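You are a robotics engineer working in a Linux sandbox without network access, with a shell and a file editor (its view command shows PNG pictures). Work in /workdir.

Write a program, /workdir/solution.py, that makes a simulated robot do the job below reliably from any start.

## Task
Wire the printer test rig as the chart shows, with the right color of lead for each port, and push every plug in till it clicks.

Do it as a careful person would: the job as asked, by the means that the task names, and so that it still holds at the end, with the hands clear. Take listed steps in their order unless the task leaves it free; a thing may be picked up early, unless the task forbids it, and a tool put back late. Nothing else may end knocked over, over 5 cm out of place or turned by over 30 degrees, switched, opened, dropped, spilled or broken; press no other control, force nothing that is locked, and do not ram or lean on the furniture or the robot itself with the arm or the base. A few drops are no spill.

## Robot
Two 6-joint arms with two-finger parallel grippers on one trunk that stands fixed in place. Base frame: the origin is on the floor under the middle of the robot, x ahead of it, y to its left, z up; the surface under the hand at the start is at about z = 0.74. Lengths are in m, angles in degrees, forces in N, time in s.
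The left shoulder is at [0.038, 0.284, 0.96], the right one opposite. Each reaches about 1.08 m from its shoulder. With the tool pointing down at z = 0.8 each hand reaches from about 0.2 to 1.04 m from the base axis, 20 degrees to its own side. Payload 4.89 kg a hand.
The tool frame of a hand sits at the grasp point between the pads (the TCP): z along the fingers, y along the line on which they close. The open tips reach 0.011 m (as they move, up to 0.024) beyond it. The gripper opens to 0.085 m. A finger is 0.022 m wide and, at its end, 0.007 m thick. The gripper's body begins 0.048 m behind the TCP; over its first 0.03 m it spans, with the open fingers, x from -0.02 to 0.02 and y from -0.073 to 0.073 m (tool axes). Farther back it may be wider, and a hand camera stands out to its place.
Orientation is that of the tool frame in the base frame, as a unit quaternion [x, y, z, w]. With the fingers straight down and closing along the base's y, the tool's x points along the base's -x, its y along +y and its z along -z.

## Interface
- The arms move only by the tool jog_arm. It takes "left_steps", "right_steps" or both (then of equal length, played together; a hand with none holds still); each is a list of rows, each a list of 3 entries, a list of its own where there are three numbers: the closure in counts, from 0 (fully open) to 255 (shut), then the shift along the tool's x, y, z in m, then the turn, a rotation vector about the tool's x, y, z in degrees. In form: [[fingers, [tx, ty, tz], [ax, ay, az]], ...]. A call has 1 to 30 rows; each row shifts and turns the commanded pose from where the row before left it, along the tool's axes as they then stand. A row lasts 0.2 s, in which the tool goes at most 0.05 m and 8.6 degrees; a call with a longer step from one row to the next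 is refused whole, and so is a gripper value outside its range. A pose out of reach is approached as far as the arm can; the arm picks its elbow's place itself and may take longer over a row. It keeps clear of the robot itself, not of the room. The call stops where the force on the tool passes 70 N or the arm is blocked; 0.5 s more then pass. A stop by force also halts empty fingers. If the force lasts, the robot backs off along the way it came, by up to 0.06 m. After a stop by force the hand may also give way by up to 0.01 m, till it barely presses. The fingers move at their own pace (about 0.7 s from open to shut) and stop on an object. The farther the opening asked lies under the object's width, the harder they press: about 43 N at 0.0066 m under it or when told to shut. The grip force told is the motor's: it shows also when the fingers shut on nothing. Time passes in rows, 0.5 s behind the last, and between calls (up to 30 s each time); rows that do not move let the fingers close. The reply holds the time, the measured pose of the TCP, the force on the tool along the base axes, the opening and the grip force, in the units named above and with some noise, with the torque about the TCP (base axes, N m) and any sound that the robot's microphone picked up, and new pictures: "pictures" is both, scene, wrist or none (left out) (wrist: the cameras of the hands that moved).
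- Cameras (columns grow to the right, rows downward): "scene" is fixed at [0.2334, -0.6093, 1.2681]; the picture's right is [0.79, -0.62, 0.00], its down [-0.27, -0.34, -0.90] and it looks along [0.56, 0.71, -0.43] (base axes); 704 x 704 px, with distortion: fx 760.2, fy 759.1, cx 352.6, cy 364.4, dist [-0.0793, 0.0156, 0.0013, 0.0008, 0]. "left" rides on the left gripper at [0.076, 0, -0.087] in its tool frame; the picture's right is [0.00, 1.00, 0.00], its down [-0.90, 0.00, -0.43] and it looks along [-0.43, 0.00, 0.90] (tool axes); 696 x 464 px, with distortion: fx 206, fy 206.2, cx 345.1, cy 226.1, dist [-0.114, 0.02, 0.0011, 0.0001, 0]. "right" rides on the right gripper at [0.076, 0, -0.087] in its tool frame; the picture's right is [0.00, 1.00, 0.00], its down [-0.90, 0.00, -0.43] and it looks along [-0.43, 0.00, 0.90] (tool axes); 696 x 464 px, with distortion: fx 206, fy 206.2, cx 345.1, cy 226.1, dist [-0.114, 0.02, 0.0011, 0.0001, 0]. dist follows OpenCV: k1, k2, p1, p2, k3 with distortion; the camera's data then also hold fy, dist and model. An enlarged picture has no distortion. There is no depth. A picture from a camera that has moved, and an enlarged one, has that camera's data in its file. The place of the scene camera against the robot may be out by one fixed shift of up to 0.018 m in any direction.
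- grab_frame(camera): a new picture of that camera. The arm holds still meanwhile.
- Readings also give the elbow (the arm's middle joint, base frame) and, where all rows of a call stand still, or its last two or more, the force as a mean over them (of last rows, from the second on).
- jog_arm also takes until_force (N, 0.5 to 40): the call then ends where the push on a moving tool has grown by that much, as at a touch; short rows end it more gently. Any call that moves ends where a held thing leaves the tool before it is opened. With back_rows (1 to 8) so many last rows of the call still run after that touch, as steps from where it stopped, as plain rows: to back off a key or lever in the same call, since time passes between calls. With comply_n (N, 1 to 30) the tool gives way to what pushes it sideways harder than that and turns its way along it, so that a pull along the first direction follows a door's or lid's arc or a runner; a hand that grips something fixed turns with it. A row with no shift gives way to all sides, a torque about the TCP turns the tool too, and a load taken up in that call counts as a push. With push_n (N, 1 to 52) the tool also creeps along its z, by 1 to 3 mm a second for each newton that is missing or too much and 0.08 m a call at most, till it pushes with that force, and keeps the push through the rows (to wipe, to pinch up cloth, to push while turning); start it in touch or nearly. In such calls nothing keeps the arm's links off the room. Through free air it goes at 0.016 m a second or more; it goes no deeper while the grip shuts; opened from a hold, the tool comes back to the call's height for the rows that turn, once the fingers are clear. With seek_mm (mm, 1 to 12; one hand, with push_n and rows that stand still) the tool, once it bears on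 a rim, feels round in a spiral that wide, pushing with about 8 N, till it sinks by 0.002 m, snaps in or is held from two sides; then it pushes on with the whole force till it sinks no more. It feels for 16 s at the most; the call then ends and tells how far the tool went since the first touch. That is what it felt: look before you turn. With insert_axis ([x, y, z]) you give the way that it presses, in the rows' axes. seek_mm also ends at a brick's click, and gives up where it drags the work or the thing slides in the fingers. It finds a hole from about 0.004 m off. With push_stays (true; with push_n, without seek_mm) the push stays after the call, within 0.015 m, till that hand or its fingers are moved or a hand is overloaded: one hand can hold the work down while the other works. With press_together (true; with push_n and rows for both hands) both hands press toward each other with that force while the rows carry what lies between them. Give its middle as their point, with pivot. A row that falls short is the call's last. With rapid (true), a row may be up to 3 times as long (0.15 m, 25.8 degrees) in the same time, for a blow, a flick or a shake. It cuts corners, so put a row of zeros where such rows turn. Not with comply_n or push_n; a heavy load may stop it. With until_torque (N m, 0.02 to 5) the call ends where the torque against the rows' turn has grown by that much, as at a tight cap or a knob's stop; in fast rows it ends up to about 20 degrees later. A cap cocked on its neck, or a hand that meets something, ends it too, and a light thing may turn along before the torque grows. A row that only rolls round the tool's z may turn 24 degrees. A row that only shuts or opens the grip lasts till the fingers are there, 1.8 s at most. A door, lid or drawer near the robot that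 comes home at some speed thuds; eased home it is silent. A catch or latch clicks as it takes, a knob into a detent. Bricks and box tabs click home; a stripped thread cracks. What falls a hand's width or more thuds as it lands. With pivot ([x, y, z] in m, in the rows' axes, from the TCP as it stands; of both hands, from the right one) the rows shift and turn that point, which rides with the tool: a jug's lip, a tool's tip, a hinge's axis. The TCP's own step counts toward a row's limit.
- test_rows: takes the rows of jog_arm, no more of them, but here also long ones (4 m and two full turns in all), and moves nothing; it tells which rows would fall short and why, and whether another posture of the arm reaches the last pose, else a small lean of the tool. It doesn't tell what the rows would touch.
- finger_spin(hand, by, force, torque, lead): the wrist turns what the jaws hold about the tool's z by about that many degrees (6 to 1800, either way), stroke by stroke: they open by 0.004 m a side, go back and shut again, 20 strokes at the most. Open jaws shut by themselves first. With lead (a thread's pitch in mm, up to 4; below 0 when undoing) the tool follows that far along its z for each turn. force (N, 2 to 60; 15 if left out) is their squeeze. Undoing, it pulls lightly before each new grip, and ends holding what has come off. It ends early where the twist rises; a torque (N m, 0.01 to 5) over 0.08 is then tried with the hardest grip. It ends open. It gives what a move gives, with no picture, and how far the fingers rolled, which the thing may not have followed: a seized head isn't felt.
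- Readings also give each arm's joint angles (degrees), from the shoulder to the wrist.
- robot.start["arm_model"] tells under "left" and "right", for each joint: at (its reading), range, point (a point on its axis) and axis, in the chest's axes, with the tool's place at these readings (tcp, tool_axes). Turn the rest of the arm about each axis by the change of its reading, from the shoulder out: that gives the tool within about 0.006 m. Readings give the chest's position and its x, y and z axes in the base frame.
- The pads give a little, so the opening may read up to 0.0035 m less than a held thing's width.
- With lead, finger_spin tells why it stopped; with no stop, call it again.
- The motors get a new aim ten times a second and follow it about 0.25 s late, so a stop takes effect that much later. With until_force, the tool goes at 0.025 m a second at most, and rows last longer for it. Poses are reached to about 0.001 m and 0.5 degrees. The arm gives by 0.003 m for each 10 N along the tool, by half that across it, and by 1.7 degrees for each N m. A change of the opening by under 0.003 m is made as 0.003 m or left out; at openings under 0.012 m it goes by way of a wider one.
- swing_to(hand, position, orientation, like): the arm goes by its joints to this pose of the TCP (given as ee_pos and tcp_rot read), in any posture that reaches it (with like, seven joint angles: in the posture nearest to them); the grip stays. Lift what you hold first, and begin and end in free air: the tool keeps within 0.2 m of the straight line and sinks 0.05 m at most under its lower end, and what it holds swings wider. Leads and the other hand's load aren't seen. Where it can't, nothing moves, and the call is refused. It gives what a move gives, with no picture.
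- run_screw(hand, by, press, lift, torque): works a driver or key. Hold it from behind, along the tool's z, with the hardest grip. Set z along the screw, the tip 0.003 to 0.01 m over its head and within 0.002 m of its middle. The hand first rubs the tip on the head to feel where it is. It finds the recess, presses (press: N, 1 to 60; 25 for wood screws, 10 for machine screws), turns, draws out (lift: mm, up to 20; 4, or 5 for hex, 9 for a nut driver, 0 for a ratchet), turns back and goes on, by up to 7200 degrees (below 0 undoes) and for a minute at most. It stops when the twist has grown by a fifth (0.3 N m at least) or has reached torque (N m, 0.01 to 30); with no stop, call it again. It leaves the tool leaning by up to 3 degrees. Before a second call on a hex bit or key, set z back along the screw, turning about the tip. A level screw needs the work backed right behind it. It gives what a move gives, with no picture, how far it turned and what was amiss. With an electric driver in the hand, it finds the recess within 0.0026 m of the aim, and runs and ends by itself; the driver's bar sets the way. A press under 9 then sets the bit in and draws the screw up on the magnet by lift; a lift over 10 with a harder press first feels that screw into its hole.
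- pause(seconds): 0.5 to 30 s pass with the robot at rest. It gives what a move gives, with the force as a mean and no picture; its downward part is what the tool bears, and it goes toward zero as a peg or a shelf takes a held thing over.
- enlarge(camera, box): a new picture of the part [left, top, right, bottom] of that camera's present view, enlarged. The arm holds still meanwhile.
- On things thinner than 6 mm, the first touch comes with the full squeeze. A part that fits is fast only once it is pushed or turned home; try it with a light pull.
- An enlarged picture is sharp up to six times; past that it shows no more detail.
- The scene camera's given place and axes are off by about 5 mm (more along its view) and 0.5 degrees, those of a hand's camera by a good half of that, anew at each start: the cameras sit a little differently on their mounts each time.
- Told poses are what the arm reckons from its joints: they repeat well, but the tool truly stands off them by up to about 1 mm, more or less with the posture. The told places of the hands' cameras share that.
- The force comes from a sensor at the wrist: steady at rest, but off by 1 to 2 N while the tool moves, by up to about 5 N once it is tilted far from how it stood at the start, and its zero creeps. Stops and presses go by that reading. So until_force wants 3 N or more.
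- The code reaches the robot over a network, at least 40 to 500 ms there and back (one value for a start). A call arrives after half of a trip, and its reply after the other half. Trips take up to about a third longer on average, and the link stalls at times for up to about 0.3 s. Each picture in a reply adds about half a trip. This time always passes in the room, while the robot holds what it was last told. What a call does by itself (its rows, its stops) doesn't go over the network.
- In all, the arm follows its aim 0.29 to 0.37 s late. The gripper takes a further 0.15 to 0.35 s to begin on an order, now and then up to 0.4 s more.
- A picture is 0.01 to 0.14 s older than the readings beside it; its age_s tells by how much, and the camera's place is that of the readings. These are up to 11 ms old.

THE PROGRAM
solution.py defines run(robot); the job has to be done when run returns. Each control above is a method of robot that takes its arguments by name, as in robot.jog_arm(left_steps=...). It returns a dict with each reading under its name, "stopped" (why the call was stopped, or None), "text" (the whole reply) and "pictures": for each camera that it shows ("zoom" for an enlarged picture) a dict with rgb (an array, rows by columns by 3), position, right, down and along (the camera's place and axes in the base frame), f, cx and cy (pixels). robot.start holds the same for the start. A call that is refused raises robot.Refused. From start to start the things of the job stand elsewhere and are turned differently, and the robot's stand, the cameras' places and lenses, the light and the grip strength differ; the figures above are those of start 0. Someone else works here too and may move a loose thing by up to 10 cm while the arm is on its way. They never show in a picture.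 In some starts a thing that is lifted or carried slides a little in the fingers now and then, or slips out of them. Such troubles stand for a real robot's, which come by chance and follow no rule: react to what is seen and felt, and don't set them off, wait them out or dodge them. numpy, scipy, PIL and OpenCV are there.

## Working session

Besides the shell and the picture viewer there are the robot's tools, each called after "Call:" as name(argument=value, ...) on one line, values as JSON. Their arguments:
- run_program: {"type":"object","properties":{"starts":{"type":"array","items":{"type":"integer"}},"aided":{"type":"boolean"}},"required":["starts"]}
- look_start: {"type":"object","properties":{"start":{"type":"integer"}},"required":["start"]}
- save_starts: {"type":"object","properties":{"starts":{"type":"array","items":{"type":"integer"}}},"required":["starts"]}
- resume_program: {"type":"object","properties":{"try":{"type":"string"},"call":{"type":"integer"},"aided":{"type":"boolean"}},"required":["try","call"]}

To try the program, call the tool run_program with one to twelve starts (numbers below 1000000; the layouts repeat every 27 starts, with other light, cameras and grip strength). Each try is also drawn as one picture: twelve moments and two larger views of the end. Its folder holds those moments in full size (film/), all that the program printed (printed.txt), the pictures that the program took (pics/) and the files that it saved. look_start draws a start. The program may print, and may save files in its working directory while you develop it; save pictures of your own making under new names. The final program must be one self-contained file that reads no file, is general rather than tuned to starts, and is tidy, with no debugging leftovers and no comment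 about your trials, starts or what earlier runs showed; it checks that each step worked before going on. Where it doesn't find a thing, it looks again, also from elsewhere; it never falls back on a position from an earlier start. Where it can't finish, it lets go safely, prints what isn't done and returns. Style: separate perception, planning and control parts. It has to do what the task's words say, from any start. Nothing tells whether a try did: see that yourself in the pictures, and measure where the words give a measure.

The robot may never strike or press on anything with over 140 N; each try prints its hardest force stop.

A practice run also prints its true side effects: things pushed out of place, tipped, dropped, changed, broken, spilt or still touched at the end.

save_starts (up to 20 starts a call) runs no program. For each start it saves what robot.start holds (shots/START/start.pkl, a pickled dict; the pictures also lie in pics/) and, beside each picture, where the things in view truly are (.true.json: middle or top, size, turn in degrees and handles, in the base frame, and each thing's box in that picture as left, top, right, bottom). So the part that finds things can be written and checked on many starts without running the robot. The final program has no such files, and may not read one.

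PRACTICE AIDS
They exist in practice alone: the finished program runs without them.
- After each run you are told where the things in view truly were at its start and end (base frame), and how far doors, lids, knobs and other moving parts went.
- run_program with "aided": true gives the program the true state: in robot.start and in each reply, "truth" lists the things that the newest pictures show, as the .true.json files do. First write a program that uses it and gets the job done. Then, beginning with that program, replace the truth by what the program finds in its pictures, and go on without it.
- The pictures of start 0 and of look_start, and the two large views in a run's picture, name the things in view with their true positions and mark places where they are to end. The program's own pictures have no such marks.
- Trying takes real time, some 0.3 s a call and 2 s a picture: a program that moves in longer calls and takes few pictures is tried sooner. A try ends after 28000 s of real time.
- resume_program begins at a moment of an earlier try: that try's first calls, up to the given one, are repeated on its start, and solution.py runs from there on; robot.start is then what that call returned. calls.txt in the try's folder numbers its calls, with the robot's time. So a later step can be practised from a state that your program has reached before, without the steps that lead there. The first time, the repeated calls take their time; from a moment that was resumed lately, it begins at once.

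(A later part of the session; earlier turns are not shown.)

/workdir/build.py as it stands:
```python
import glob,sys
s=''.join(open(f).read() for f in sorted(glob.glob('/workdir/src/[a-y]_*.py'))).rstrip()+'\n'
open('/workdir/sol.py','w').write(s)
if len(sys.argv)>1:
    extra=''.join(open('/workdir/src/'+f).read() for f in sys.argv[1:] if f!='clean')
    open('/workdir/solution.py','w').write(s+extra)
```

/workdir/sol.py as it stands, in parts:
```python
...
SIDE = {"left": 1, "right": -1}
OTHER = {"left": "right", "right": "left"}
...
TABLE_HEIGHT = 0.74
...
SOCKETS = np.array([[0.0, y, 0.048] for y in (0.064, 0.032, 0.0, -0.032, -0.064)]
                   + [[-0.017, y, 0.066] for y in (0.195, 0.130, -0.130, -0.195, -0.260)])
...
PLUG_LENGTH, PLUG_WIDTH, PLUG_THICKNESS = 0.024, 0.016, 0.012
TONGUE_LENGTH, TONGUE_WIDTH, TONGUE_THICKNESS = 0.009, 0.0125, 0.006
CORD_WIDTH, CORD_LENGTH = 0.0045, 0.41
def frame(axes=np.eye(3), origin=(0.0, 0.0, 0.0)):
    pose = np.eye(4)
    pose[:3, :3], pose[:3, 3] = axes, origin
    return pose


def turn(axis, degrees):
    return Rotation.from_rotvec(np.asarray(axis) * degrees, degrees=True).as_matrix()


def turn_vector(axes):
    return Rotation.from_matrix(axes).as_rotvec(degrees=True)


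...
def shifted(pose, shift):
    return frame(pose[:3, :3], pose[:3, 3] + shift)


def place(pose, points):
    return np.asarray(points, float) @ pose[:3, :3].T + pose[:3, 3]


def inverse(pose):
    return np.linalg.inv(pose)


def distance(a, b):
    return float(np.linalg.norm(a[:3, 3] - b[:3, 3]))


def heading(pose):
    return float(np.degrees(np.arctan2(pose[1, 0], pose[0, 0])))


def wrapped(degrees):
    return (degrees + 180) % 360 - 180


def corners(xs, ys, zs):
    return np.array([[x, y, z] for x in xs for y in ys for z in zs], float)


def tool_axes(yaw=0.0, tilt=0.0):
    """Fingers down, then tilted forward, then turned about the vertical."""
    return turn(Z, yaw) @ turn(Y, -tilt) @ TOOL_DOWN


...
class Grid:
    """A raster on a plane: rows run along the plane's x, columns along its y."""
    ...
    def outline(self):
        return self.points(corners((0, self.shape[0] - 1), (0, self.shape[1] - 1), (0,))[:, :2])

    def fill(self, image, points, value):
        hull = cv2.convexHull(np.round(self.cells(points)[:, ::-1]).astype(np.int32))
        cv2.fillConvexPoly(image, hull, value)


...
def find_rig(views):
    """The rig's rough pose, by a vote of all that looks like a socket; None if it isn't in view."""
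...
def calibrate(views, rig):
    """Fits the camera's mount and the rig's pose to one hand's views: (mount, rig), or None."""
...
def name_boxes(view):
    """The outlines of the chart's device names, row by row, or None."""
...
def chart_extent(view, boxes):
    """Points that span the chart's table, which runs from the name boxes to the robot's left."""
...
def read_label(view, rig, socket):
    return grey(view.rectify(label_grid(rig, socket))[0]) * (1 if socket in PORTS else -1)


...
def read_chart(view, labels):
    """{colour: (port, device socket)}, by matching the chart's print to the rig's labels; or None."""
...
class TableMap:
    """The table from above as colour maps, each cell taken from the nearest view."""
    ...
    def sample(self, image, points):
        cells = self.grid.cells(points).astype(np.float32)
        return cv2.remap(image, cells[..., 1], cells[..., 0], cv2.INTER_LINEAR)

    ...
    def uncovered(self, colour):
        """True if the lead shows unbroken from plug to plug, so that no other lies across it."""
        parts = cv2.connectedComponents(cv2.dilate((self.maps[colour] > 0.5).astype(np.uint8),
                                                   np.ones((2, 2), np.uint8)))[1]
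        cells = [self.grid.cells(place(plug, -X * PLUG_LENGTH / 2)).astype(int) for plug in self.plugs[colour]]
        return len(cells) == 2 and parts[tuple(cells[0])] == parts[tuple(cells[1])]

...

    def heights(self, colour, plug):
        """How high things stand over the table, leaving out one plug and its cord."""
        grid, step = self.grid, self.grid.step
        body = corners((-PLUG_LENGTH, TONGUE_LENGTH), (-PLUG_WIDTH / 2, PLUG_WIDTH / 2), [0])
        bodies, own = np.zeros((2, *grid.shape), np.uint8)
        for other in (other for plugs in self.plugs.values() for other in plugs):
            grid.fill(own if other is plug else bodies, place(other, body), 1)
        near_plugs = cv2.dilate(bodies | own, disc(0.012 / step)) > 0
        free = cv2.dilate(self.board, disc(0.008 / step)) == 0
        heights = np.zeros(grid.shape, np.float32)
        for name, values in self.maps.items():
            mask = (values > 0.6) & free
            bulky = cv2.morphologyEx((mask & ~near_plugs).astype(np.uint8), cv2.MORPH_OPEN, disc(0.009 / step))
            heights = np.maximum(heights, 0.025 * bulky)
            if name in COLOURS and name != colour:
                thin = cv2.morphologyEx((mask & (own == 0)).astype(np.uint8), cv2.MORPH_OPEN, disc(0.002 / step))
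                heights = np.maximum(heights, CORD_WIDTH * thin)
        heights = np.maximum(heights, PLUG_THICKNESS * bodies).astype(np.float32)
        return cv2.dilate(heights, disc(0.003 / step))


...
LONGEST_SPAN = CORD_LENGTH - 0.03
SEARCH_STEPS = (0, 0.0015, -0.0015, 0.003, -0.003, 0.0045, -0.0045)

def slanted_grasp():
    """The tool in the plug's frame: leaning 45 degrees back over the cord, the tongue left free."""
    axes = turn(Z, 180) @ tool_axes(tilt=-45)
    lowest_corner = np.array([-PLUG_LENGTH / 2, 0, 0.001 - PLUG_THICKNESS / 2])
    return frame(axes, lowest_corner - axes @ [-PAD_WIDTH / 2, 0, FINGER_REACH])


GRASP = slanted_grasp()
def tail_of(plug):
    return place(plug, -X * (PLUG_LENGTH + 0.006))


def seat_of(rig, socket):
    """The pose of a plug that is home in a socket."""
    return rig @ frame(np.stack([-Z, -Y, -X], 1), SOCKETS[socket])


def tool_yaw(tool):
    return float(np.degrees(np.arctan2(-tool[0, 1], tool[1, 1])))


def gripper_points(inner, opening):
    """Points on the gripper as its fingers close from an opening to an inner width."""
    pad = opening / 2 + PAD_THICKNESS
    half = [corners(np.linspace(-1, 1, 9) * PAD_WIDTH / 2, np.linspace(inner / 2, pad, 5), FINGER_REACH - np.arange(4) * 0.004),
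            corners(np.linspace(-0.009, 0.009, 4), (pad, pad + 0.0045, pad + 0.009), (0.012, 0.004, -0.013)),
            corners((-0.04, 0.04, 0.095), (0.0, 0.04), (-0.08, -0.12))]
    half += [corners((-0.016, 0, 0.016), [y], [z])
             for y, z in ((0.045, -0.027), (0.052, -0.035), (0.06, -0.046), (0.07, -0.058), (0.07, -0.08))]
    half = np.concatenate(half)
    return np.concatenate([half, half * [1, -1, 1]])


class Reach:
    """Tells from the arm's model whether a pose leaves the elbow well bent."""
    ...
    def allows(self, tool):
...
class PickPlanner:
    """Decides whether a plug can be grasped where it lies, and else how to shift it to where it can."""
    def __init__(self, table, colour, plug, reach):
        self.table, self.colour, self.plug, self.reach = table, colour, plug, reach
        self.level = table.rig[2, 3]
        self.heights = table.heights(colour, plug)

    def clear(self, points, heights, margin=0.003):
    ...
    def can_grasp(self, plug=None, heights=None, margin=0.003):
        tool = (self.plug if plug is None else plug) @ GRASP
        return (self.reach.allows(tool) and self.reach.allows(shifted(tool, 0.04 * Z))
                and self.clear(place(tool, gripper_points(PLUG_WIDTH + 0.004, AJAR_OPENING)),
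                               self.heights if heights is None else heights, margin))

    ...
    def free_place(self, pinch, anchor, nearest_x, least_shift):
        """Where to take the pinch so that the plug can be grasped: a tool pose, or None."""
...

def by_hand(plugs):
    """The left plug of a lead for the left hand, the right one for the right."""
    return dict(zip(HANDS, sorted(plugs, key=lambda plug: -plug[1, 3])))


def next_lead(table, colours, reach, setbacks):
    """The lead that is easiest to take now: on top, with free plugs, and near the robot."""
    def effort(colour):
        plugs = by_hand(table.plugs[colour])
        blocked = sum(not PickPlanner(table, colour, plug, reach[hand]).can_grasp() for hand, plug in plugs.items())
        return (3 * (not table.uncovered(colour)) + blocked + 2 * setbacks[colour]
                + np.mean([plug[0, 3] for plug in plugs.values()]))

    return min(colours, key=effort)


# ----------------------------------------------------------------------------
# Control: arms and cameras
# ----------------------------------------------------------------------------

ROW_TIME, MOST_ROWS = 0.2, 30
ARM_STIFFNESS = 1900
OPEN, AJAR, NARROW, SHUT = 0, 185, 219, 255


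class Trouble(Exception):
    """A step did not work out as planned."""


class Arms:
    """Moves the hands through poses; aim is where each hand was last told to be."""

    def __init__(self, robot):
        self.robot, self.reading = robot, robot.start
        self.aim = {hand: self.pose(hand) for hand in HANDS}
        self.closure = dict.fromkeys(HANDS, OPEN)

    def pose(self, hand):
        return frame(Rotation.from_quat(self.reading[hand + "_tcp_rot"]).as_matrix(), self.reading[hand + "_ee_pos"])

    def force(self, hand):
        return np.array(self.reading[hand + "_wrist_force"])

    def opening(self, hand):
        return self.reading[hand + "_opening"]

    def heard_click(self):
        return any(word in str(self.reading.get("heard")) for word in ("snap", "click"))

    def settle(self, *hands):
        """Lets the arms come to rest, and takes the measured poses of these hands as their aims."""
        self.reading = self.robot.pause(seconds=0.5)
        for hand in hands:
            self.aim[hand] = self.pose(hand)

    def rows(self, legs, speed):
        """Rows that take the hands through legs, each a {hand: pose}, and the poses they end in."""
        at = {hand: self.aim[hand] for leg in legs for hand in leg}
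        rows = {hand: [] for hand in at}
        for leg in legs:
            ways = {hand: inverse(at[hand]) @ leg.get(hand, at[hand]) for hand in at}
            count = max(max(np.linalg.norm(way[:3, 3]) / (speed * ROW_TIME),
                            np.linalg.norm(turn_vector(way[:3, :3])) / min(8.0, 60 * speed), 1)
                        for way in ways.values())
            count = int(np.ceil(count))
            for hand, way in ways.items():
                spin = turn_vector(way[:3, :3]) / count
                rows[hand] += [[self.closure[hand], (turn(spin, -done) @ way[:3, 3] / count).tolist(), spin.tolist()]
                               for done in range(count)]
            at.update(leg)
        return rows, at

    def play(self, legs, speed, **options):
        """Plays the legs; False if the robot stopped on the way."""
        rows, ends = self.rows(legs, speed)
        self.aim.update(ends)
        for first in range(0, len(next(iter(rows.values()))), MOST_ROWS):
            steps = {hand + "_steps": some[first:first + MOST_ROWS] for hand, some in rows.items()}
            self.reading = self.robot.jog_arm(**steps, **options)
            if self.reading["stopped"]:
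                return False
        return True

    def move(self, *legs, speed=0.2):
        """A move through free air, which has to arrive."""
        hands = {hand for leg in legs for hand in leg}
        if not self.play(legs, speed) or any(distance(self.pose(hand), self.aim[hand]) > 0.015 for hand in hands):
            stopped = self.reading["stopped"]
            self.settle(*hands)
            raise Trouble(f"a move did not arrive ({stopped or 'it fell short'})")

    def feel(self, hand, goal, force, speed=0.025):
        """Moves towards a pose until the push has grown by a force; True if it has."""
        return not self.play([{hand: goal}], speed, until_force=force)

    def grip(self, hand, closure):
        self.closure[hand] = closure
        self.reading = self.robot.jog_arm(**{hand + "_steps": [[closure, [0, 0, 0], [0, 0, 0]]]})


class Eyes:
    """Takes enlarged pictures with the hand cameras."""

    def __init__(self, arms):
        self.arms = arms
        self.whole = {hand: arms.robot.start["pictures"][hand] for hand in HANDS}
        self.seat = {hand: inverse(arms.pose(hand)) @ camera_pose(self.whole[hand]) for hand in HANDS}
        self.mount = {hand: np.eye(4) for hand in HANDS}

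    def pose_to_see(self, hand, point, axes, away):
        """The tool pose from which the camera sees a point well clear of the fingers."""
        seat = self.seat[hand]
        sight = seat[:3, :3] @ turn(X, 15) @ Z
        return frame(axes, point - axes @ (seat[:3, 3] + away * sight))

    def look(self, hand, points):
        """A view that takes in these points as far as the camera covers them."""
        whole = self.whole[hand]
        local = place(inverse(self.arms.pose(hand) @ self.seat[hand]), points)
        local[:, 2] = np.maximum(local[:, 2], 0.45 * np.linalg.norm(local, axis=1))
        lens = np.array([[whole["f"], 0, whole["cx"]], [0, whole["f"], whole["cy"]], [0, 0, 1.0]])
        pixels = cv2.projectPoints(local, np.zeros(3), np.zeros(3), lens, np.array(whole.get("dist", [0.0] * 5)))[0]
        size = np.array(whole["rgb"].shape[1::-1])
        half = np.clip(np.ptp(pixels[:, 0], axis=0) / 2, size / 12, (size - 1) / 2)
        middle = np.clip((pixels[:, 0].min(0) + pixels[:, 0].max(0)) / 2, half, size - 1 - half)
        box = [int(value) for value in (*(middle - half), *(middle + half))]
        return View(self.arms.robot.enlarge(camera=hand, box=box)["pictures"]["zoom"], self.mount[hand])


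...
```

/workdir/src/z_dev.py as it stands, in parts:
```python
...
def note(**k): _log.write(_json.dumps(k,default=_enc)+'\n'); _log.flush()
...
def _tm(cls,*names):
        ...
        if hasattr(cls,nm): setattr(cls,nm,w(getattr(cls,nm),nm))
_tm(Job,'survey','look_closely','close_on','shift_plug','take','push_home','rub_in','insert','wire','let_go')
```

View /workdir/v/a.png

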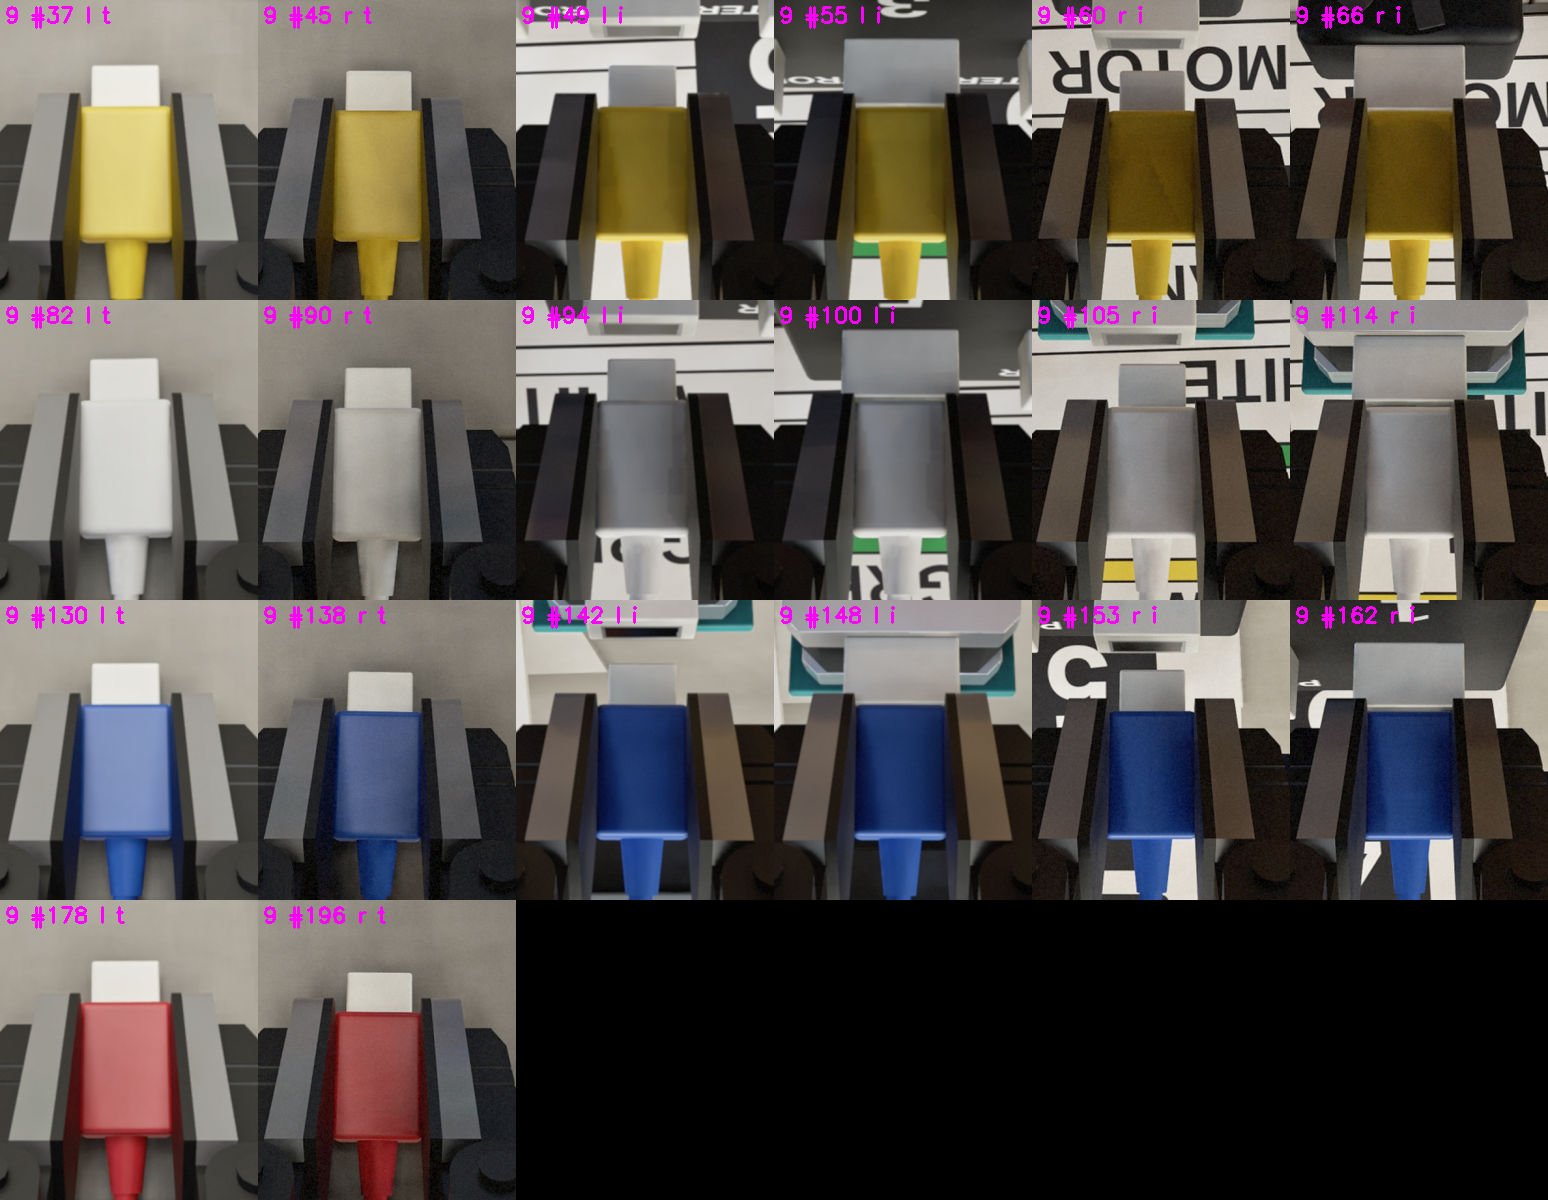

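```bash
cd /workdir; cp -r src src_v1; python - <<'EOF'
s=open('src/m_arms.py').read()
a=s.index('class Arms:'); b=s.index('class Eyes:')
new='''class Arms:
    """Moves the hands through poses; aim is where each hand is taken to be commanded."""

    def __init__(self, robot):
        self.robot, self.reading = robot, robot.start
        self.aim = {hand: self.pose(hand) for hand in HANDS}
        self.closure = dict.fromkeys(HANDS, OPEN)
        self.sounds = ""

    def pose(self, hand):
        return frame(Rotation.from_quat(self.reading[hand + "_tcp_rot"]).as_matrix(), self.reading[hand + "_ee_pos"])

    def height(self, hand):
        return self.reading[hand + "_ee_pos"][2]

    def upthrust(self, hand):
        return self.reading[hand + "_wrist_force"][2]

    def opening(self, hand):
        return self.reading[hand + "_opening"]

    def heard(self, *words):
        """True if one of these sounds has come since this was last asked."""
        found = any(word in self.sounds for word in words)
        for word in words:
            self.sounds = self.sounds.replace(word, "")
        return found

    def call(self, control, **arguments):
        try:
            reply = getattr(self.robot, control)(**arguments)
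        except self.robot.Refused as refusal:
            raise Trouble(f"the robot refused a call ({refusal})") from refusal
        self.sounds += f" {reply.get('heard') or ''}"
        return reply

    def rest(self, seconds=0.5):
        self.reading = self.call("pause", seconds=seconds)

    def rows(self, legs, speed):
        """Rows that take the hands through legs, each a {hand: pose}, and the poses they end in."""
        at = {hand: self.aim[hand] for leg in legs for hand in leg}
        rows = {hand: [] for hand in at}
        for leg in legs:
            ways = {hand: inverse(at[hand]) @ leg.get(hand, at[hand]) for hand in at}
            count = max(max(np.linalg.norm(way[:3, 3]) / (speed * ROW_TIME),
                            np.linalg.norm(turn_vector(way[:3, :3])) / np.clip(60 * speed, 2, 8), 1)
                        for way in ways.values())
            count = int(np.ceil(count))
            for hand, way in ways.items():
                spin = turn_vector(way[:3, :3]) / count
                rows[hand] += [[self.closure[hand], (turn(spin, -done) @ way[:3, 3] / count).tolist(), spin.tolist()]
                               for done in range(count)]
            at.update(leg)
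        return rows, at

    def play(self, legs, speed, **options):
        """Plays the legs; False if the robot stopped on the way."""
        rows, ends = self.rows(legs, speed)
        for first in range(0, len(next(iter(rows.values()))), MOST_ROWS):
            steps = {hand + "_steps": some[first:first + MOST_ROWS] for hand, some in rows.items()}
            self.reading = self.call("jog_arm", **steps, **options)
            if self.reading["stopped"]:
                self.aim = {hand: self.pose(hand) for hand in HANDS}
                return False
        self.aim.update(ends)
        return True

    def move(self, *legs, speed=0.2):
        """A move through free air, which has to arrive; the aims are then corrected by the readings."""
        goals = {hand: pose for leg in legs for hand, pose in leg.items()}
        for way in (legs, [goals]):
            if not self.play(way, speed):
                raise Trouble(f"a move was cut short ({self.reading['stopped']})")
            misses = {hand: (goal - self.pose(hand))[:3, 3] for hand, goal in goals.items()}
            for hand, miss in misses.items():
                self.aim[hand] = shifted(self.pose(hand), np.clip(miss / 2, -SCATTER, SCATTER))
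            if max(map(np.linalg.norm, misses.values())) < 0.012:
                return
        raise Trouble("a hand did not get where it was sent")

    def travel(self, hand, goal, speed=0.2):
        """Moves a hand to a pose without winding its wrist the wrong way round."""
        start, legs = self.aim[hand], [{hand: goal}]
        if abs(tool_yaw(goal) - tool_yaw(start)) > 150:
            legs.insert(0, {hand: frame(tool_axes(), (start[:3, 3] + goal[:3, 3]) / 2)})
        self.move(*legs, speed=speed)

    def feel(self, hand, *poses, force=5, speed=0.025):
        """Moves through poses until the push has grown by a force; True if it has."""
        return not self.play([{hand: pose} for pose in poses], speed, until_force=force)

    def grip(self, hand, closure):
        self.closure[hand] = closure
        self.play([{hand: self.aim[hand]}], 0.1)


'''
s=s[:a]+new+s[b:]
s=s.replace('self.arms.robot.enlarge(camera=hand, box=box)','self.arms.call("enlarge", camera=hand, box=box)')
s=s.replace('ARM_STIFFNESS = 1900\n','ARM_STIFFNESS, SCATTER = 1900, 0.0004\n')
open('src/m_arms.py','w').write(s)

s=open('src/e_table.py').read()
s=s.replace('''    def heights(self, colour, plug):
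        """How high things stand over the table, leaving out one plug and its cord."""''','''    def heights(self, colour, spared):
        """How high things stand over the table, leaving out one cord and some of its plugs."""''')
s=s.replace('grid.fill(own if other is plug else bodies,','grid.fill(own if any(other is plug for plug in spared) else bodies,')
open('src/e_table.py','w').write(s)

s=open('src/h_plan.py').read()
s=s.replace('table.heights(colour, plug)','table.heights(colour, [plug])')
s=s.replace('lowest_corner = np.array([-PLUG_LENGTH / 2, 0,','lowest_corner = np.array([-PLUG_LENGTH / 2 - 0.0015, 0,')
s=s.replace('SEARCH_STEPS = (0, 0.0015, -0.0015, 0.003, -0.003, 0.0045, -0.0045)','SEARCH_STEPS = (0, 0.002, -0.002, 0.004, -0.004, 0.001, -0.001, 0.0055)')
a=s.index('def by_hand')
s=s[:a]+'''def by_hand(plugs):
    """The left plug of a lead for the left hand, the right one for the right."""
    return dict(zip(HANDS, sorted(plugs, key=lambda plug: -plug[1, 3])))


def laid_out(plugs):
    """True if a lead shows both plugs, well apart and not curled back on itself."""
    return (len(plugs) == 2 and abs(plugs[0][1, 3] - plugs[1][1, 3]) > 0.25
            and all(SIDE[hand] * plug[1, 0] > -0.3 for hand, plug in by_hand(plugs).items()))


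def next_lead(table, colours, reach, setbacks):
    """The lead that is easiest to take now: on top, with free plugs, and near the robot."""
    def effort(colour):
        plugs = by_hand(table.plugs[colour])
        blocked = sum(not PickPlanner(table, colour, plug, reach[hand]).can_grasp() for hand, plug in plugs.items())
        return (3 * (not table.uncovered(colour)) + blocked + 2 * (not laid_out(table.plugs[colour]))
                + 1.5 * setbacks[colour] + np.mean([plug[0, 3] for plug in plugs.values()]))

    return min(colours, key=effort)


def ways_to_take(table, colour, reach):
    """All pairs of a hand and a plug of this lead, the easiest first."""
    def effort(way):
        hand, plug = way
        return ((not PickPlanner(table, colour, plug, reach[hand]).can_grasp())
                - SIDE[hand] * (plug[1, 3] - table.rig[1, 3] + 0.1 * plug[1, 0]))

    return sorted(((hand, plug) for hand in HANDS for plug in table.plugs[colour]), key=effort)


def free_lane(table, colour, nearest_x):
    """Poses for a lead's plugs, by hand, that lay it out straight where least is in the way."""
    heights, half = table.heights(colour, table.plugs[colour]), CORD_LENGTH / 2 + PLUG_LENGTH
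    along = corners((-0.008, 0, 0.008), np.linspace(-half, half, 60), [0])
    ends = corners(np.linspace(-0.024, 0.024, 13), np.outer((-1, 1), half + np.linspace(-0.05, 0.04, 19)).ravel(), [0])

    def clutter(middle):
        return (table.sample(heights, place(middle, along)[None]).mean()
                + 3 * table.sample(heights, place(middle, ends)[None]).mean()
                + 0.05 * max(nearest_x + 0.03 - middle[0, 3], 0) + 0.003 * abs(middle[1, 3] - table.rig[1, 3]))

    xs = np.arange(-0.09, min(nearest_x - table.rig[0, 3], -0.1), -0.005)
    middle = min((table.rig @ frame(origin=spot) for spot in corners(xs, np.arange(-0.1, 0.061, 0.01), [0])),
                 key=clutter)
    return {hand: middle @ frame(turn(Z, 90 * side), (0, side * half, PLUG_THICKNESS / 2))
            for hand, side in SIDE.items()}

'''
open('src/h_plan.py','w').write(s)
EOF
cat > src/n_scout.py <<'EOF'

# ----------------------------------------------------------------------------
# Control: looking round
# ----------------------------------------------------------------------------

class Scout:
    """Carries the cameras to where they see the rig, the chart and the leads."""

    def __init__(self, arms):
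        self.arms, self.eyes = arms, Eyes(arms)
        self.rig, self.rig_by_hand = None, {}

    def go_and_rest(self, goals):
        self.arms.move(goals)
        self.arms.rest()

    def locate_rig(self):
        for x, y in ((0.76, 0.2), (0.66, 0.3), (0.84, 0.15)):
            self.go_and_rest({hand: frame(tool_axes(), (x, y * SIDE[hand], 1.02)) for hand in HANDS})
            views = {hand: self.eyes.look(hand, corners((x - 0.14, x + 0.22), y * SIDE[hand] + np.array([-0.25, 0.25]),
                                                        [TABLE_HEIGHT])) for hand in HANDS}
            rig = find_rig(views.values())
            if rig is not None:
                return rig, views
        raise Trouble("the rig was not found")

    def view_sockets(self, rig, yaw, tilt):
        """A view by each hand of its half of the rig."""
        middle = {"left": 0.115, "right": -0.165}
        self.go_and_rest({hand: self.eyes.pose_to_see(hand, place(rig, (-0.01, y, 0.055)),
                                                      rig[:3, :3] @ tool_axes(yaw, tilt), 0.21)
                          for hand, y in middle.items()})
        return {hand: self.eyes.look(hand, place(rig, corners((-0.06, 0.015), (y - 0.135, y + 0.135), (0.012, 0.066))))
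                for hand, y in middle.items()}

    def measure_rig(self):
        """Measures rig and camera mounts from several sides, and returns the rig's printed labels."""
        rig, first = self.locate_rig()
        views = [first]
        for stances in (((35, 15), (0, 35), (-35, 15), (0, 10)), ((20, 25), (-20, 25), (0, 15))):
            views += [self.view_sockets(rig, yaw, tilt) for yaw, tilt in stances]
            fits = {hand: calibrate([pair[hand] for pair in views], rig) for hand in HANDS}
            if all(fits.values()):
                break
        else:
            raise Trouble("the sockets could not be measured")
        for hand, (mount, pose) in fits.items():
            self.eyes.mount[hand], self.rig_by_hand[hand] = mount, pose
        self.rig = frame(fits["left"][1][:3, :3], np.mean([pose[:3, 3] for _, pose in fits.values()], 0))
        hands = ["left" if y >= 0 else "right" for y in SOCKETS[:, 1]]
        return [read_label(views[-1][hand], self.rig_by_hand[hand], socket) for socket, hand in enumerate(hands)]

    def look_up_chart(self, labels):
        for back, aside in ((0.1, 0.0), (0.1, 0.12), (0.1, -0.12), (0.2, 0.0)):
            self.go_and_rest({hand: self.rig @ frame(tool_axes(0, 60), (-back, aside + 0.14 * SIDE[hand], 0.30))
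                              for hand in HANDS})
            span = [[x, aside + y, z] for x, z in ((0.05, 0.0), (0.2, 0.27)) for y in (-0.3, 0.3)]
            for hand in HANDS:
                wide = self.eyes.look(hand, place(self.rig, span))
                boxes = name_boxes(wide)
                chart = boxes and (read_chart(self.eyes.look(hand, chart_extent(wide, boxes)), labels)
                                   or read_chart(wide, labels))
                if chart:
                    return chart
        raise Trouble("the chart could not be read")

    def survey(self, back=0.11, aside=0.0):
        """A map of the table in front of the rig."""
        middle = aside - 0.02
        self.go_and_rest({hand: self.rig @ frame(tool_axes(), (-back, middle + 0.2 * SIDE[hand], 0.28))
                          for hand in HANDS})
        xs = (-back - 0.2, -back + 0.08)
        views = [self.eyes.look(hand, place(self.rig, corners(xs, middle + SIDE[hand] * np.array(ys), [0])))
                 for hand in HANDS for ys in ((-0.03, 0.27), (0.24, 0.52))]
        return TableMap(views, Grid(shifted(self.rig, 0.006 * Z), xs, (middle - 0.52, middle + 0.52), 0.001), self.rig)

    def look_closely(self, hand, colour, expected):
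        """Looks at a plug from straight above: a map of its surroundings, and its pose."""
        yaw = wrapped(heading(expected) - 180)
        yaw = yaw if abs(yaw) < 125 else wrapped(yaw - 180)
        camera = np.array([*place(expected, -X * 0.015)[:2], self.rig[2, 3] + 0.228])
        camera[0] = min(camera[0], self.rig[0, 3] - 0.12)
        self.arms.closure[hand] = AJAR
        self.arms.travel(hand, frame(tool_axes(yaw), camera - tool_axes(yaw) @ self.eyes.seat[hand][:3, 3]))
        self.arms.rest()
        grid = Grid(frame(turn(Z, yaw), camera - 0.22 * Z), (-0.1, 0.11), (-0.13, 0.13), 0.0006)
        table = TableMap([self.eyes.look(hand, grid.outline())], grid, self.rig)
        if not table.plugs[colour]:
            raise Trouble(f"the {colour} plug is not where it was")
        return table, min(table.plugs[colour], key=lambda plug: distance(plug, expected))

EOF
cat > src/o_hands.py <<'EOF'

# ----------------------------------------------------------------------------
# Control: handling the leads
# ----------------------------------------------------------------------------

class Hands:
    """Takes plugs from the table, carries them and lays them down; holding names the hands that have one."""

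    def __init__(self, arms, scout, nearest_x):
        self.arms, self.scout, self.rig, self.nearest_x = arms, scout, scout.rig, nearest_x
        self.reach = {hand: Reach(arms.robot.start, hand) for hand in HANDS}
        self.holding = set()

    def grips(self, hand, width=PLUG_WIDTH):
        return -0.003 < self.arms.opening(hand) - width < 0.0015

    def check_grips(self):
        lost = sorted(hand for hand in self.holding if self.arms.opening(hand) < 0.008)
        self.holding.difference_update(lost)
        if lost:
            raise Trouble(f"a plug slipped from the {lost[0]} hand")

    def carry(self, *legs, speed=0.12):
        self.arms.move(*legs, speed=speed)
        self.check_grips()

    def close_on(self, hand, tool, width):
        """Lowers the hand and shuts it; True if it then holds something this wide."""
        arms = self.arms
        arms.closure[hand] = AJAR if width > 0.01 else NARROW
        arms.travel(hand, shifted(tool, 0.022 * Z))
        arms.feel(hand, shifted(tool, 0.016 * Z), tool)
        if arms.height(hand) < tool[2, 3] + 0.002:
            arms.grip(hand, SHUT)
            if self.grips(hand, width):
                return True
            arms.grip(hand, AJAR)
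        arms.move({hand: shifted(tool, 0.05 * Z)})
        return False

    def set_down(self, hand, tool):
        """Lowers what a hand holds to a pose or until it rests, and lets go."""
        arms = self.arms
        arms.feel(hand, shifted(tool, 0.001 * Z))
        arms.grip(hand, AJAR)
        self.holding.discard(hand)
        arms.move({hand: shifted(arms.aim[hand], 0.05 * Z)})

    def shift_plug(self, hand, planner, anchor, least_shift):
        """Moves a plug to a free place, and returns where it should now lie."""
        pinch = planner.pinch()
        target = pinch and planner.free_place(pinch[0], anchor, self.nearest_x, least_shift)
        if target is None:
            raise Trouble(f"there is no room to take the {planner.colour} plug")
        if not self.close_on(hand, *pinch):
            return planner.plug
        halfway = frame(tool_axes(tool_yaw(pinch[0]) + wrapped(tool_yaw(target) - tool_yaw(pinch[0])) / 2),
                        (pinch[0][:3, 3] + target[:3, 3]) / 2)
        self.arms.move(*({hand: shifted(pose, 0.018 * Z)} for pose in (pinch[0], halfway, target)), speed=0.1)
        self.set_down(hand, target)
        return target @ inverse(pinch[0]) @ planner.plug

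    def take(self, hand, colour, expected, anchor):
        """Grasps a plug and lifts it; anchor is where the cord's other end is."""
        missed = 0
        for _ in range(5):
            self.check_grips()
            table, expected = self.scout.look_closely(hand, colour, expected)
            planner = PickPlanner(table, colour, expected, self.reach[hand])
            if missed >= 2 or not planner.can_grasp():
                expected, missed = self.shift_plug(hand, planner, anchor, 0.015 if missed else 0.0), 0
            elif self.close_on(hand, expected @ GRASP, PLUG_WIDTH):
                self.holding.add(hand)
                self.carry({hand: shifted(expected @ GRASP, 0.04 * Z - 0.01 * expected[:3, 0])}, {hand: lifted(expected)})
                return
            else:
                missed += 1
        raise Trouble(f"the {colour} plug could not be grasped")

    def stand_by(self, hand, aside=0.42):
        """Takes an empty hand out of the other's way."""
        self.arms.travel(hand, self.rig @ frame(tool_axes(), (-0.2, aside * SIDE[hand], 0.28)))

    def back_away(self, hand):
        """Takes a hand up and away from the rig and the table; an empty one opens first."""
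        arms = self.arms
        if hand not in self.holding:
            arms.grip(hand, AJAR)
        tool = arms.pose(hand)
        x, _, z = place(inverse(self.rig), tool[:3, 3])
        if x > -0.11 or z < 0.1:
            self.carry({hand: shifted(tool, 0.03 * Z)},
                       {hand: shifted(tool, self.rig[:3, :3] @ [min(-0.12 - x, 0), 0, max(0.14 - z, 0.05)])})

    def lay_down(self, lane):
        """Lays the held lead out in a lane; if it hangs from one hand, its loose end is first drawn up free."""
        arms = self.arms
        if len(self.holding) == 1:
            hand, = self.holding
            self.stand_by(OTHER[hand])
            self.hoist(hand, lane[hand])
        else:
            middle = place(inverse(self.rig), sum(arms.aim[hand][:3, 3] for hand in HANDS) / 2)[1]
            self.carry({hand: halfway_pose(self.rig, hand, middle) for hand in HANDS})
        self.carry({hand: lifted(lane[hand]) for hand in self.holding})
        for hand in sorted(self.holding):
            self.carry({hand: shifted(lane[hand] @ GRASP, 0.025 * Z)})
            self.set_down(hand, lane[hand] @ GRASP)
            arms.move({hand: shifted(lifted(lane[hand]), 0.1 * Z)})

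    def hoist(self, hand, plug):
        """Draws a lead up till it hangs over the far end of its lane, and pays it out along the lane."""
        arms, end = self.arms, lifted(plug)
        tops = [shifted(end, 0.29 * Z - across * plug[:3, 0]) for across in np.arange(0.24, -0.01, -0.02)]
        top = next((pose for pose in tops if self.reach[hand].allows(pose)), tops[-1])
        start = arms.aim[hand]
        self.carry({hand: frame(tool_axes((tool_yaw(start) + tool_yaw(top)) / 2),
                                [min(start[0, 3], top[0, 3] + 0.03), start[1, 3], top[2, 3] - 0.03])}, {hand: top})
        arms.rest(1.5)
        self.carry({hand: frame(end[:3, :3], top[:3, 3] + (end - top)[:3, 3] * [0.6, 0.6, 0.45])})


class Plugger:
    """Puts held plugs into the rig's sockets and takes them out again."""

    def __init__(self, arms, hands, rig_by_hand):
        self.arms, self.hands, self.rig, self.rig_by_hand = arms, hands, hands.rig, rig_by_hand
        self.bias = {hand: np.zeros(3) for hand in HANDS}
        self.plugged = set()

    def home(self, hand, socket):
        """The tool pose that has a grasped plug home in a socket."""
        return shifted(seat_of(self.rig_by_hand[hand], socket), self.bias[hand]) @ GRASP

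    def press(self, hand, poses, speed=0.008):
        self.arms.play([{hand: pose} for pose in (*poses, poses[-1])], speed)
        self.hands.check_grips()

    def rub_in(self, hand, rim):
        """Rubs the tongue round on a socket's rim, then pushes; True if it has sunk into the hole."""
        loop = [shifted(rim, self.rig[:3, :3] @ (np.array(point) / 1000))
                for point in ((1, 0, -5), (1, 2.4, -5), (1, -2.4, -5), (-1, -2.4, -5), (-1, 2.4, -5), (0, 0, -5))]
        self.press(hand, loop + [shifted(rim, -0.011 * Z)])
        return self.arms.height(hand) < rim[2, 3] - 0.0016

    def push_home(self, hand, unloaded):
        """Pushes a plug that stands in its socket, harder and harder, and eases off; True if it clicked."""
        arms, clicked = self.arms, self.arms.heard(*CLICKS)
        for force in (26, 33, 38):
            if not clicked:
                deeper = np.clip(force - (arms.upthrust(hand) - unloaded), 2, force) / ARM_STIFFNESS
                goal = frame(arms.aim[hand][:3, :3], [*arms.pose(hand)[:2, 3], arms.aim[hand][2, 3] - deeper])
                self.press(hand, [goal])
                clicked = arms.heard(*CLICKS)
        self.press(hand, [frame(arms.aim[hand][:3, :3], arms.pose(hand)[:3, 3])], speed=0.05)
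        return clicked

    def find_hole(self, hand, home):
        """Sets the tongue on the socket and searches till it enters; returns the unloaded force reading."""
        arms, over = self.arms, shifted(home, (TONGUE_LENGTH + 0.005) * Z)
        self.hands.carry({hand: shifted(home, 0.04 * Z - 0.06 * self.rig[:3, 0])}, {hand: shifted(home, 0.02 * Z)})
        unloaded = arms.upthrust(hand)
        arms.heard(*CLICKS)
        arms.feel(hand, over, shifted(home, 0.002 * Z), force=4, speed=0.015)
        self.hands.check_grips()
        level = arms.height(hand) - home[2, 3]
        for back in SEARCH_STEPS:
            rim = shifted(home, level * Z + back * self.rig[:3, 0])
            if back:
                self.hands.carry({hand: shifted(arms.aim[hand], 0.014 * Z)}, {hand: shifted(rim, 0.003 * Z)}, speed=0.04)
            if self.rub_in(hand, rim):
                return unloaded
        self.hands.carry({hand: shifted(arms.aim[hand], 0.025 * Z)}, speed=0.04)
        raise Trouble("a plug did not go into its socket")

    def insert(self, hand, socket):
        """Puts the held plug home, lets go of it and draws back."""
        home = self.home(hand, socket)
        clicked = self.push_home(hand, self.find_hole(hand, home))
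        miss = (self.arms.pose(hand) - home)[:3, 3]
        self.release(hand)
        if clicked:
            self.bias[hand] += 0.4 * np.clip(miss, -0.002, 0.002) * [1, 1, 0]
            self.plugged.add(socket)
        elif not self.press_again(hand, socket):
            raise Trouble("a plug did not stay in its socket")

    def release(self, hand):
        self.arms.grip(hand, AJAR)
        self.hands.holding.discard(hand)
        self.arms.move({hand: self.arms.aim[hand] @ frame(origin=-0.04 * Z)}, speed=0.08)

    def take_seated(self, hand, socket):
        """Grasps the plug that stands in a socket; False if there is none."""
        arms, tool = self.arms, shifted(self.home(hand, socket), 0.0015 * Z)
        arms.closure[hand] = AJAR
        arms.move({hand: tool @ frame(origin=-0.04 * Z)}, speed=0.12)
        arms.feel(hand, tool @ frame(origin=-0.03 * Z), tool)
        arms.grip(hand, SHUT)
        if self.hands.grips(hand):
            self.hands.holding.add(hand)
            return True
        self.release(hand)
        self.plugged.discard(socket)
        return False

    def press_again(self, hand, socket):
        """Takes a fresh grip on a plug in its socket and pushes it hard; True if it is then fully down."""
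        if not self.take_seated(hand, socket):
            return False
        self.plugged.add(socket)
        self.push_home(hand, self.arms.upthrust(hand))
        self.release(hand)
        return True

    def unplug(self, hand, socket):
        if self.take_seated(hand, socket):
            self.arms.move({hand: shifted(self.arms.aim[hand], 0.035 * Z)}, speed=0.025)
            self.plugged.discard(socket)
            self.hands.check_grips()

EOF
cat > src/p_job.py <<'EOF'

# ----------------------------------------------------------------------------
# Control: the job
# ----------------------------------------------------------------------------

class Job:
    """Wires the leads one after another; a lead that goes wrong is laid out again and begun anew."""

    def __init__(self, arms):
        self.arms, self.scout = arms, Scout(arms)
        self.chart = self.scout.look_up_chart(self.scout.measure_rig())
        self.rig, self.table = self.scout.rig, self.scout.survey()
        xs = [plug[0, 3] for plugs in self.table.plugs.values() for plug in plugs]
        self.hands = Hands(arms, self.scout, min(xs + [self.rig[0, 3] - 0.15]))
        self.plugger = Plugger(arms, self.hands, self.scout.rig_by_hand)
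        self.setbacks = dict.fromkeys(self.chart, 0)

    def sockets(self, colour):
        return dict(zip(HANDS, sorted(self.chart[colour], key=lambda socket: -SOCKETS[socket, 1])))

    def unwired(self):
        return [colour for colour, sockets in self.chart.items() if not self.plugger.plugged.issuperset(sockets)]

    def take_both(self, colour):
        plugs = by_hand(self.table.plugs[colour])
        first, second = HANDS[::-1] if self.setbacks[colour] % 2 else HANDS
        self.hands.take(first, colour, plugs[first], tail_of(plugs[second]))
        self.hands.take(second, colour, plugs[second], tail_of(self.arms.aim[first] @ inverse(GRASP)))

    def wire(self, colour):
        """Takes a loose lead by both plugs and puts them in, the left one first."""
        sockets = self.sockets(colour)
        left_y, right_y = (SOCKETS[sockets[hand], 1] for hand in HANDS)
        self.take_both(colour)
        self.hands.carry({hand: halfway_pose(self.rig, hand, (left_y + right_y) / 2) for hand in HANDS},
                         ready_poses(self.rig, left_y))
        self.plugger.insert("left", sockets["left"])
        self.hands.carry({"left": waiting_pose(self.rig, left_y, 0.15, 0.18)},
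                         {"left": waiting_pose(self.rig, max(left_y, right_y + 0.3), 0.2, 0.26)}, speed=0.2)
        self.plugger.insert("right", sockets["right"])
        self.arms.move({"right": waiting_pose(self.rig, right_y, 0.15, 0.18)})

    def take_either(self, colour):
        """Takes a lead that lies badly by one plug, so that it can be laid out."""
        ways = ways_to_take(self.table, colour, self.hands.reach)
        hand, plug = ways[self.setbacks[colour] % len(ways)]
        self.hands.stand_by(OTHER[hand], 0.5)
        self.hands.take(hand, colour, plug, place(plug, -0.2 * X))

    def undo(self, colour):
        """Frees the hands: takes a half-wired lead out of the rig again, and lays down what is held."""
        hands, plugger = self.hands, self.plugger
        hands.check_grips()
        for hand in HANDS:
            hands.back_away(hand)
        for hand, socket in self.sockets(colour).items():
            if colour in self.unwired() and socket in plugger.plugged:
                if hand not in hands.holding:
                    hands.carry(ready_poses(self.rig, SOCKETS[socket, 1], hand))
                    plugger.unplug(hand, socket)
                    hands.back_away(hand)
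                else:
                    plugger.plugged.discard(socket)
        if hands.holding:
            hands.lay_down(free_lane(self.table, colour, hands.nearest_x))

    def recover(self, colour):
        for _ in range(4):
            try:
                return self.undo(colour)
            except Trouble as trouble:
                print(f"While putting back the {colour} lead, {trouble}.")
        for hand in HANDS:
            self.arms.grip(hand, AJAR)
        self.hands.holding.clear()

    def choose_lead(self):
        """The lead to go on with, after as many looks at the table as it takes; None if none is seen."""
        for back, aside in ((0.11, 0.0), (0.14, 0.07), (0.09, -0.07)):
            self.table = self.table or self.scout.survey(back, aside)
            seen = [colour for colour in self.unwired() if self.table.plugs[colour]]
            if seen:
                return next_lead(self.table, seen, self.hands.reach, self.setbacks)
            self.table = None
        return None

    def work(self):
        while self.unwired() and sum(self.setbacks.values()) < MOST_SETBACKS:
            colour = self.choose_lead()
            if colour is None:
                return
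            try:
                if laid_out(self.table.plugs[colour]):
                    self.wire(colour)
                else:
                    self.take_either(colour)
            except Trouble as trouble:
                print(f"With the {colour} lead, {trouble}.")
            if colour in self.unwired():
                self.setbacks[colour] += 1
                self.recover(colour)
            self.table = None


def run(robot):
    job = Job(Arms(robot))
    job.work()
    print(job.unwired())
EOF
python - <<'EOF'
s=open('/workdir/src/h_plan.py').read()
s=s.replace('''def gripper_points(''','''def lifted(plug):
    """The upright tool pose that holds a plug over where it lay, with some slack in its cord."""
    tool = plug @ GRASP
    return frame(tool_axes(tool_yaw(tool)), tool[:3, 3] + 0.08 * Z - 0.04 * plug[:3, 0])


def halfway_pose(rig, hand, middle):
    """A tool pose between table and rig, for a lead that is carried with its middle at this y."""
    return rig @ frame(tool_axes(-45 * SIDE[hand]), (-0.175, middle + 0.15 * SIDE[hand], 0.22))


def waiting_pose(rig, y, back=0.12, height=0.18):
    """A tool pose in front of the rig in which a held plug points down."""
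    return rig @ frame(tool_axes(0, 45), (-back, y, height))


def ready_poses(rig, y, hand="left"):
    """One hand in front of a socket at this y, the other beside it within the cord's length."""
    return {hand: waiting_pose(rig, y), OTHER[hand]: waiting_pose(rig, y - 0.25 * SIDE[hand])}


def gripper_points(''')
open('/workdir/src/h_plan.py','w').write(s)
s=open('/workdir/src/m_arms.py').read()
s=s.replace('OPEN, AJAR, NARROW, SHUT = 0, 185, 219, 255\n','OPEN, AJAR, NARROW, SHUT = 0, 185, 219, 255\nCLICKS = ("snap", "click")\nMOST_SETBACKS = 12\n')
open('/workdir/src/m_arms.py','w').write(s)
s=open('/workdir/src/z_dev.py').read()
s=s[:s.index("_tm(Job,")]+'''_tm(Scout,'survey')
_tm(Hands,'close_on','shift_plug','take','lay_down','hoist')
_tm(Plugger,'push_home','rub_in','insert','unplug','press_again','take_seated')
_tm(Job,'wire','undo','take_either')
_lc=Scout.look_closely
def _lc2(s,h,c,e):
    t,p=_lc(s,h,c,e); note(fn='close',hand=h,colour=c,out=p); return t,p
Scout.look_closely=_lc2
_home=Plugger.home
def _home2(s,h,k):
    r=_home(s,h,k); note(fn='home',hand=h,socket=k,out=r,bias=s.bias[h]); return r
Plugger.home=_home2
_ri=Plugger.rub_in
def _ri2(s,h,rim):
    if s.arms.reading['stopped']: s.hands.scout.eyes.look(h, place(s.arms.pose(h) @ inverse(GRASP), corners((-0.03, 0.02), (-0.02, 0.02), [0])))
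    return _ri(s,h,rim)
Plugger.rub_in=_ri2
'''
open('/workdir/src/z_dev.py','w').write(s)
EOF
cat > src/z_force.py <<'EOF'

# forced drops, for trying the recovery
def _drop(s,hand):
    note(fn='DROP',hand=hand); s.arms.grip(hand,AJAR); s.arms.rest(1.0); s.arms.grip(hand,SHUT); s.hands.check_grips()
_fh=Plugger.find_hole; _cnt=[0,0]
def _fh2(s,hand,home):
    _cnt[0]+=1
    plan=_PLAN.get(_cnt[0])
    if plan=='near': s.hands.carry({hand: shifted(home, 0.04 * Z - 0.06 * s.rig[:3, 0])}, {hand: shifted(home, 0.03 * Z)})
    if plan=='fail': raise Trouble('forced failure')
    if plan: _drop(s,hand)
    return _fh(s,hand,home)
Plugger.find_hole=_fh2
EOF
python build.py z_dev.py; python -c "import sol"; python -m pyflakes sol.py 2>/dev/null | head
```

```text
(no output)
```

```bash
cd /workdir; python - <<'EOF'
s=open('src/o_hands.py').read()
s=s.replace('"""Takes plugs from the table, carries them and lays them down; holding names the hands that have one."""',
 '"""Takes plugs from the table, carries them and lays them down; holding has each busy hand in its plug\'s frame."""')
s=s.replace('self.holding = set()','self.holding = {}')
s=s.replace('''        lost = sorted(hand for hand in self.holding if self.arms.opening(hand) < 0.008)
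        self.holding.difference_update(lost)
''','''        lost = [hand for hand in self.holding if self.arms.opening(hand) < 0.008]
        for hand in lost:
            del self.holding[hand]
''')
s=s.replace('self.holding.discard(hand)','self.holding.pop(hand, None)').replace('self.hands.holding.discard(hand)','self.hands.holding.pop(hand, None)')
s=s.replace('''                self.holding.add(hand)
                self.carry({hand: shifted(expected @ GRASP, 0.04 * Z - 0.01 * expected[:3, 0])}, {hand: lifted(expected)})
''','''                tool = expected @ GRASP
                self.holding[hand] = shifted(GRASP, Z * (self.arms.height(hand) - tool[2, 3]))
                self.carry({hand: shifted(tool, 0.04 * Z - 0.01 * expected[:3, 0])}, {hand: lifted(expected)})
''')
s=s.replace('self.hands.holding.add(hand)','self.hands.holding[hand] = GRASP')
s=s.replace('''        """The tool pose that has a grasped plug home in a socket."""
        return shifted(seat_of(self.rig_by_hand[hand], socket), self.bias[hand]) @ GRASP
''','''        """The tool pose that has a grasped plug home in a socket."""
        return shifted(seat_of(self.rig_by_hand[hand], socket), self.bias[hand]) @ self.hands.holding.get(hand, GRASP)
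''')
s=s.replace('''        self.carry({hand: frame(tool_axes((tool_yaw(start) + tool_yaw(top)) / 2),
                                [min(start[0, 3], top[0, 3] + 0.03), start[1, 3], top[2, 3] - 0.03])}, {hand: top})
        arms.rest(1.5)
''','''        clear = frame(tool_axes((tool_yaw(start) + tool_yaw(top)) / 2), [top[0, 3], start[1, 3], top[2, 3] - 0.03])
        if arms.feel(hand, clear, force=12):
            raise Trouble("the lead caught on something")
        self.carry({hand: top})
        arms.rest(1.5)
''')
s=s.replace('''        self.plugged = set()
''','''        self.entered, self.plugged = set(), set()
''')
s=s.replace('''    def find_hole(self, hand, home):''','''    def find_hole(self, hand, socket, home):''')
s=s.replace('''        arms.heard(*CLICKS)
        arms.feel(''','''        arms.heard(*CLICKS)
        self.entered.add(socket)
        arms.feel(''')
s=s.replace('self.find_hole(hand, home)','self.find_hole(hand, socket, home)')
s=s.replace('''        self.release(hand)
        self.plugged.discard(socket)
        return False
''','''        self.release(hand)
        self.forget(socket)
        return False
''')
s=s.replace('''        if self.take_seated(hand, socket):
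            self.arms.move({hand: shifted(self.arms.aim[hand], 0.035 * Z)}, speed=0.025)
            self.plugged.discard(socket)
            self.hands.check_grips()
''','''        """Draws the plug that may stand in a socket out by its body."""
        if hand in self.hands.holding or self.take_seated(hand, socket):
            self.plugged.discard(socket)
            self.hands.carry({hand: shifted(self.arms.aim[hand], 0.035 * Z)}, speed=0.025)
            self.forget(socket)

    def forget(self, socket):
        self.entered.discard(socket)
        self.plugged.discard(socket)
''')
open('src/o_hands.py','w').write(s)
s=open('src/p_job.py').read()
s=s.replace('''            if colour in self.unwired() and socket in plugger.plugged:
                if hand not in hands.holding:
                    hands.carry(ready_poses(self.rig, SOCKETS[socket, 1], hand))
                    plugger.unplug(hand, socket)
                    hands.back_away(hand)
                else:
                    plugger.plugged.discard(socket)
''','''            if socket in plugger.entered:
                if hand not in hands.holding:
                    hands.carry(ready_poses(self.rig, SOCKETS[socket, 1], hand))
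                plugger.unplug(hand, socket)
                hands.back_away(hand)
''')
open('src/p_job.py','w').write(s)
s=open('src/z_force.py').read()
s=s.replace('_fh2(s,hand,home)','_fh2(s,hand,socket,home)').replace('_fh(s,hand,home)','_fh(s,hand,socket,home)')
open('src/z_force.py','w').write(s)
EOF
python build.py z_dev.py; python -c "import sol"
```

```text
(no output)
```

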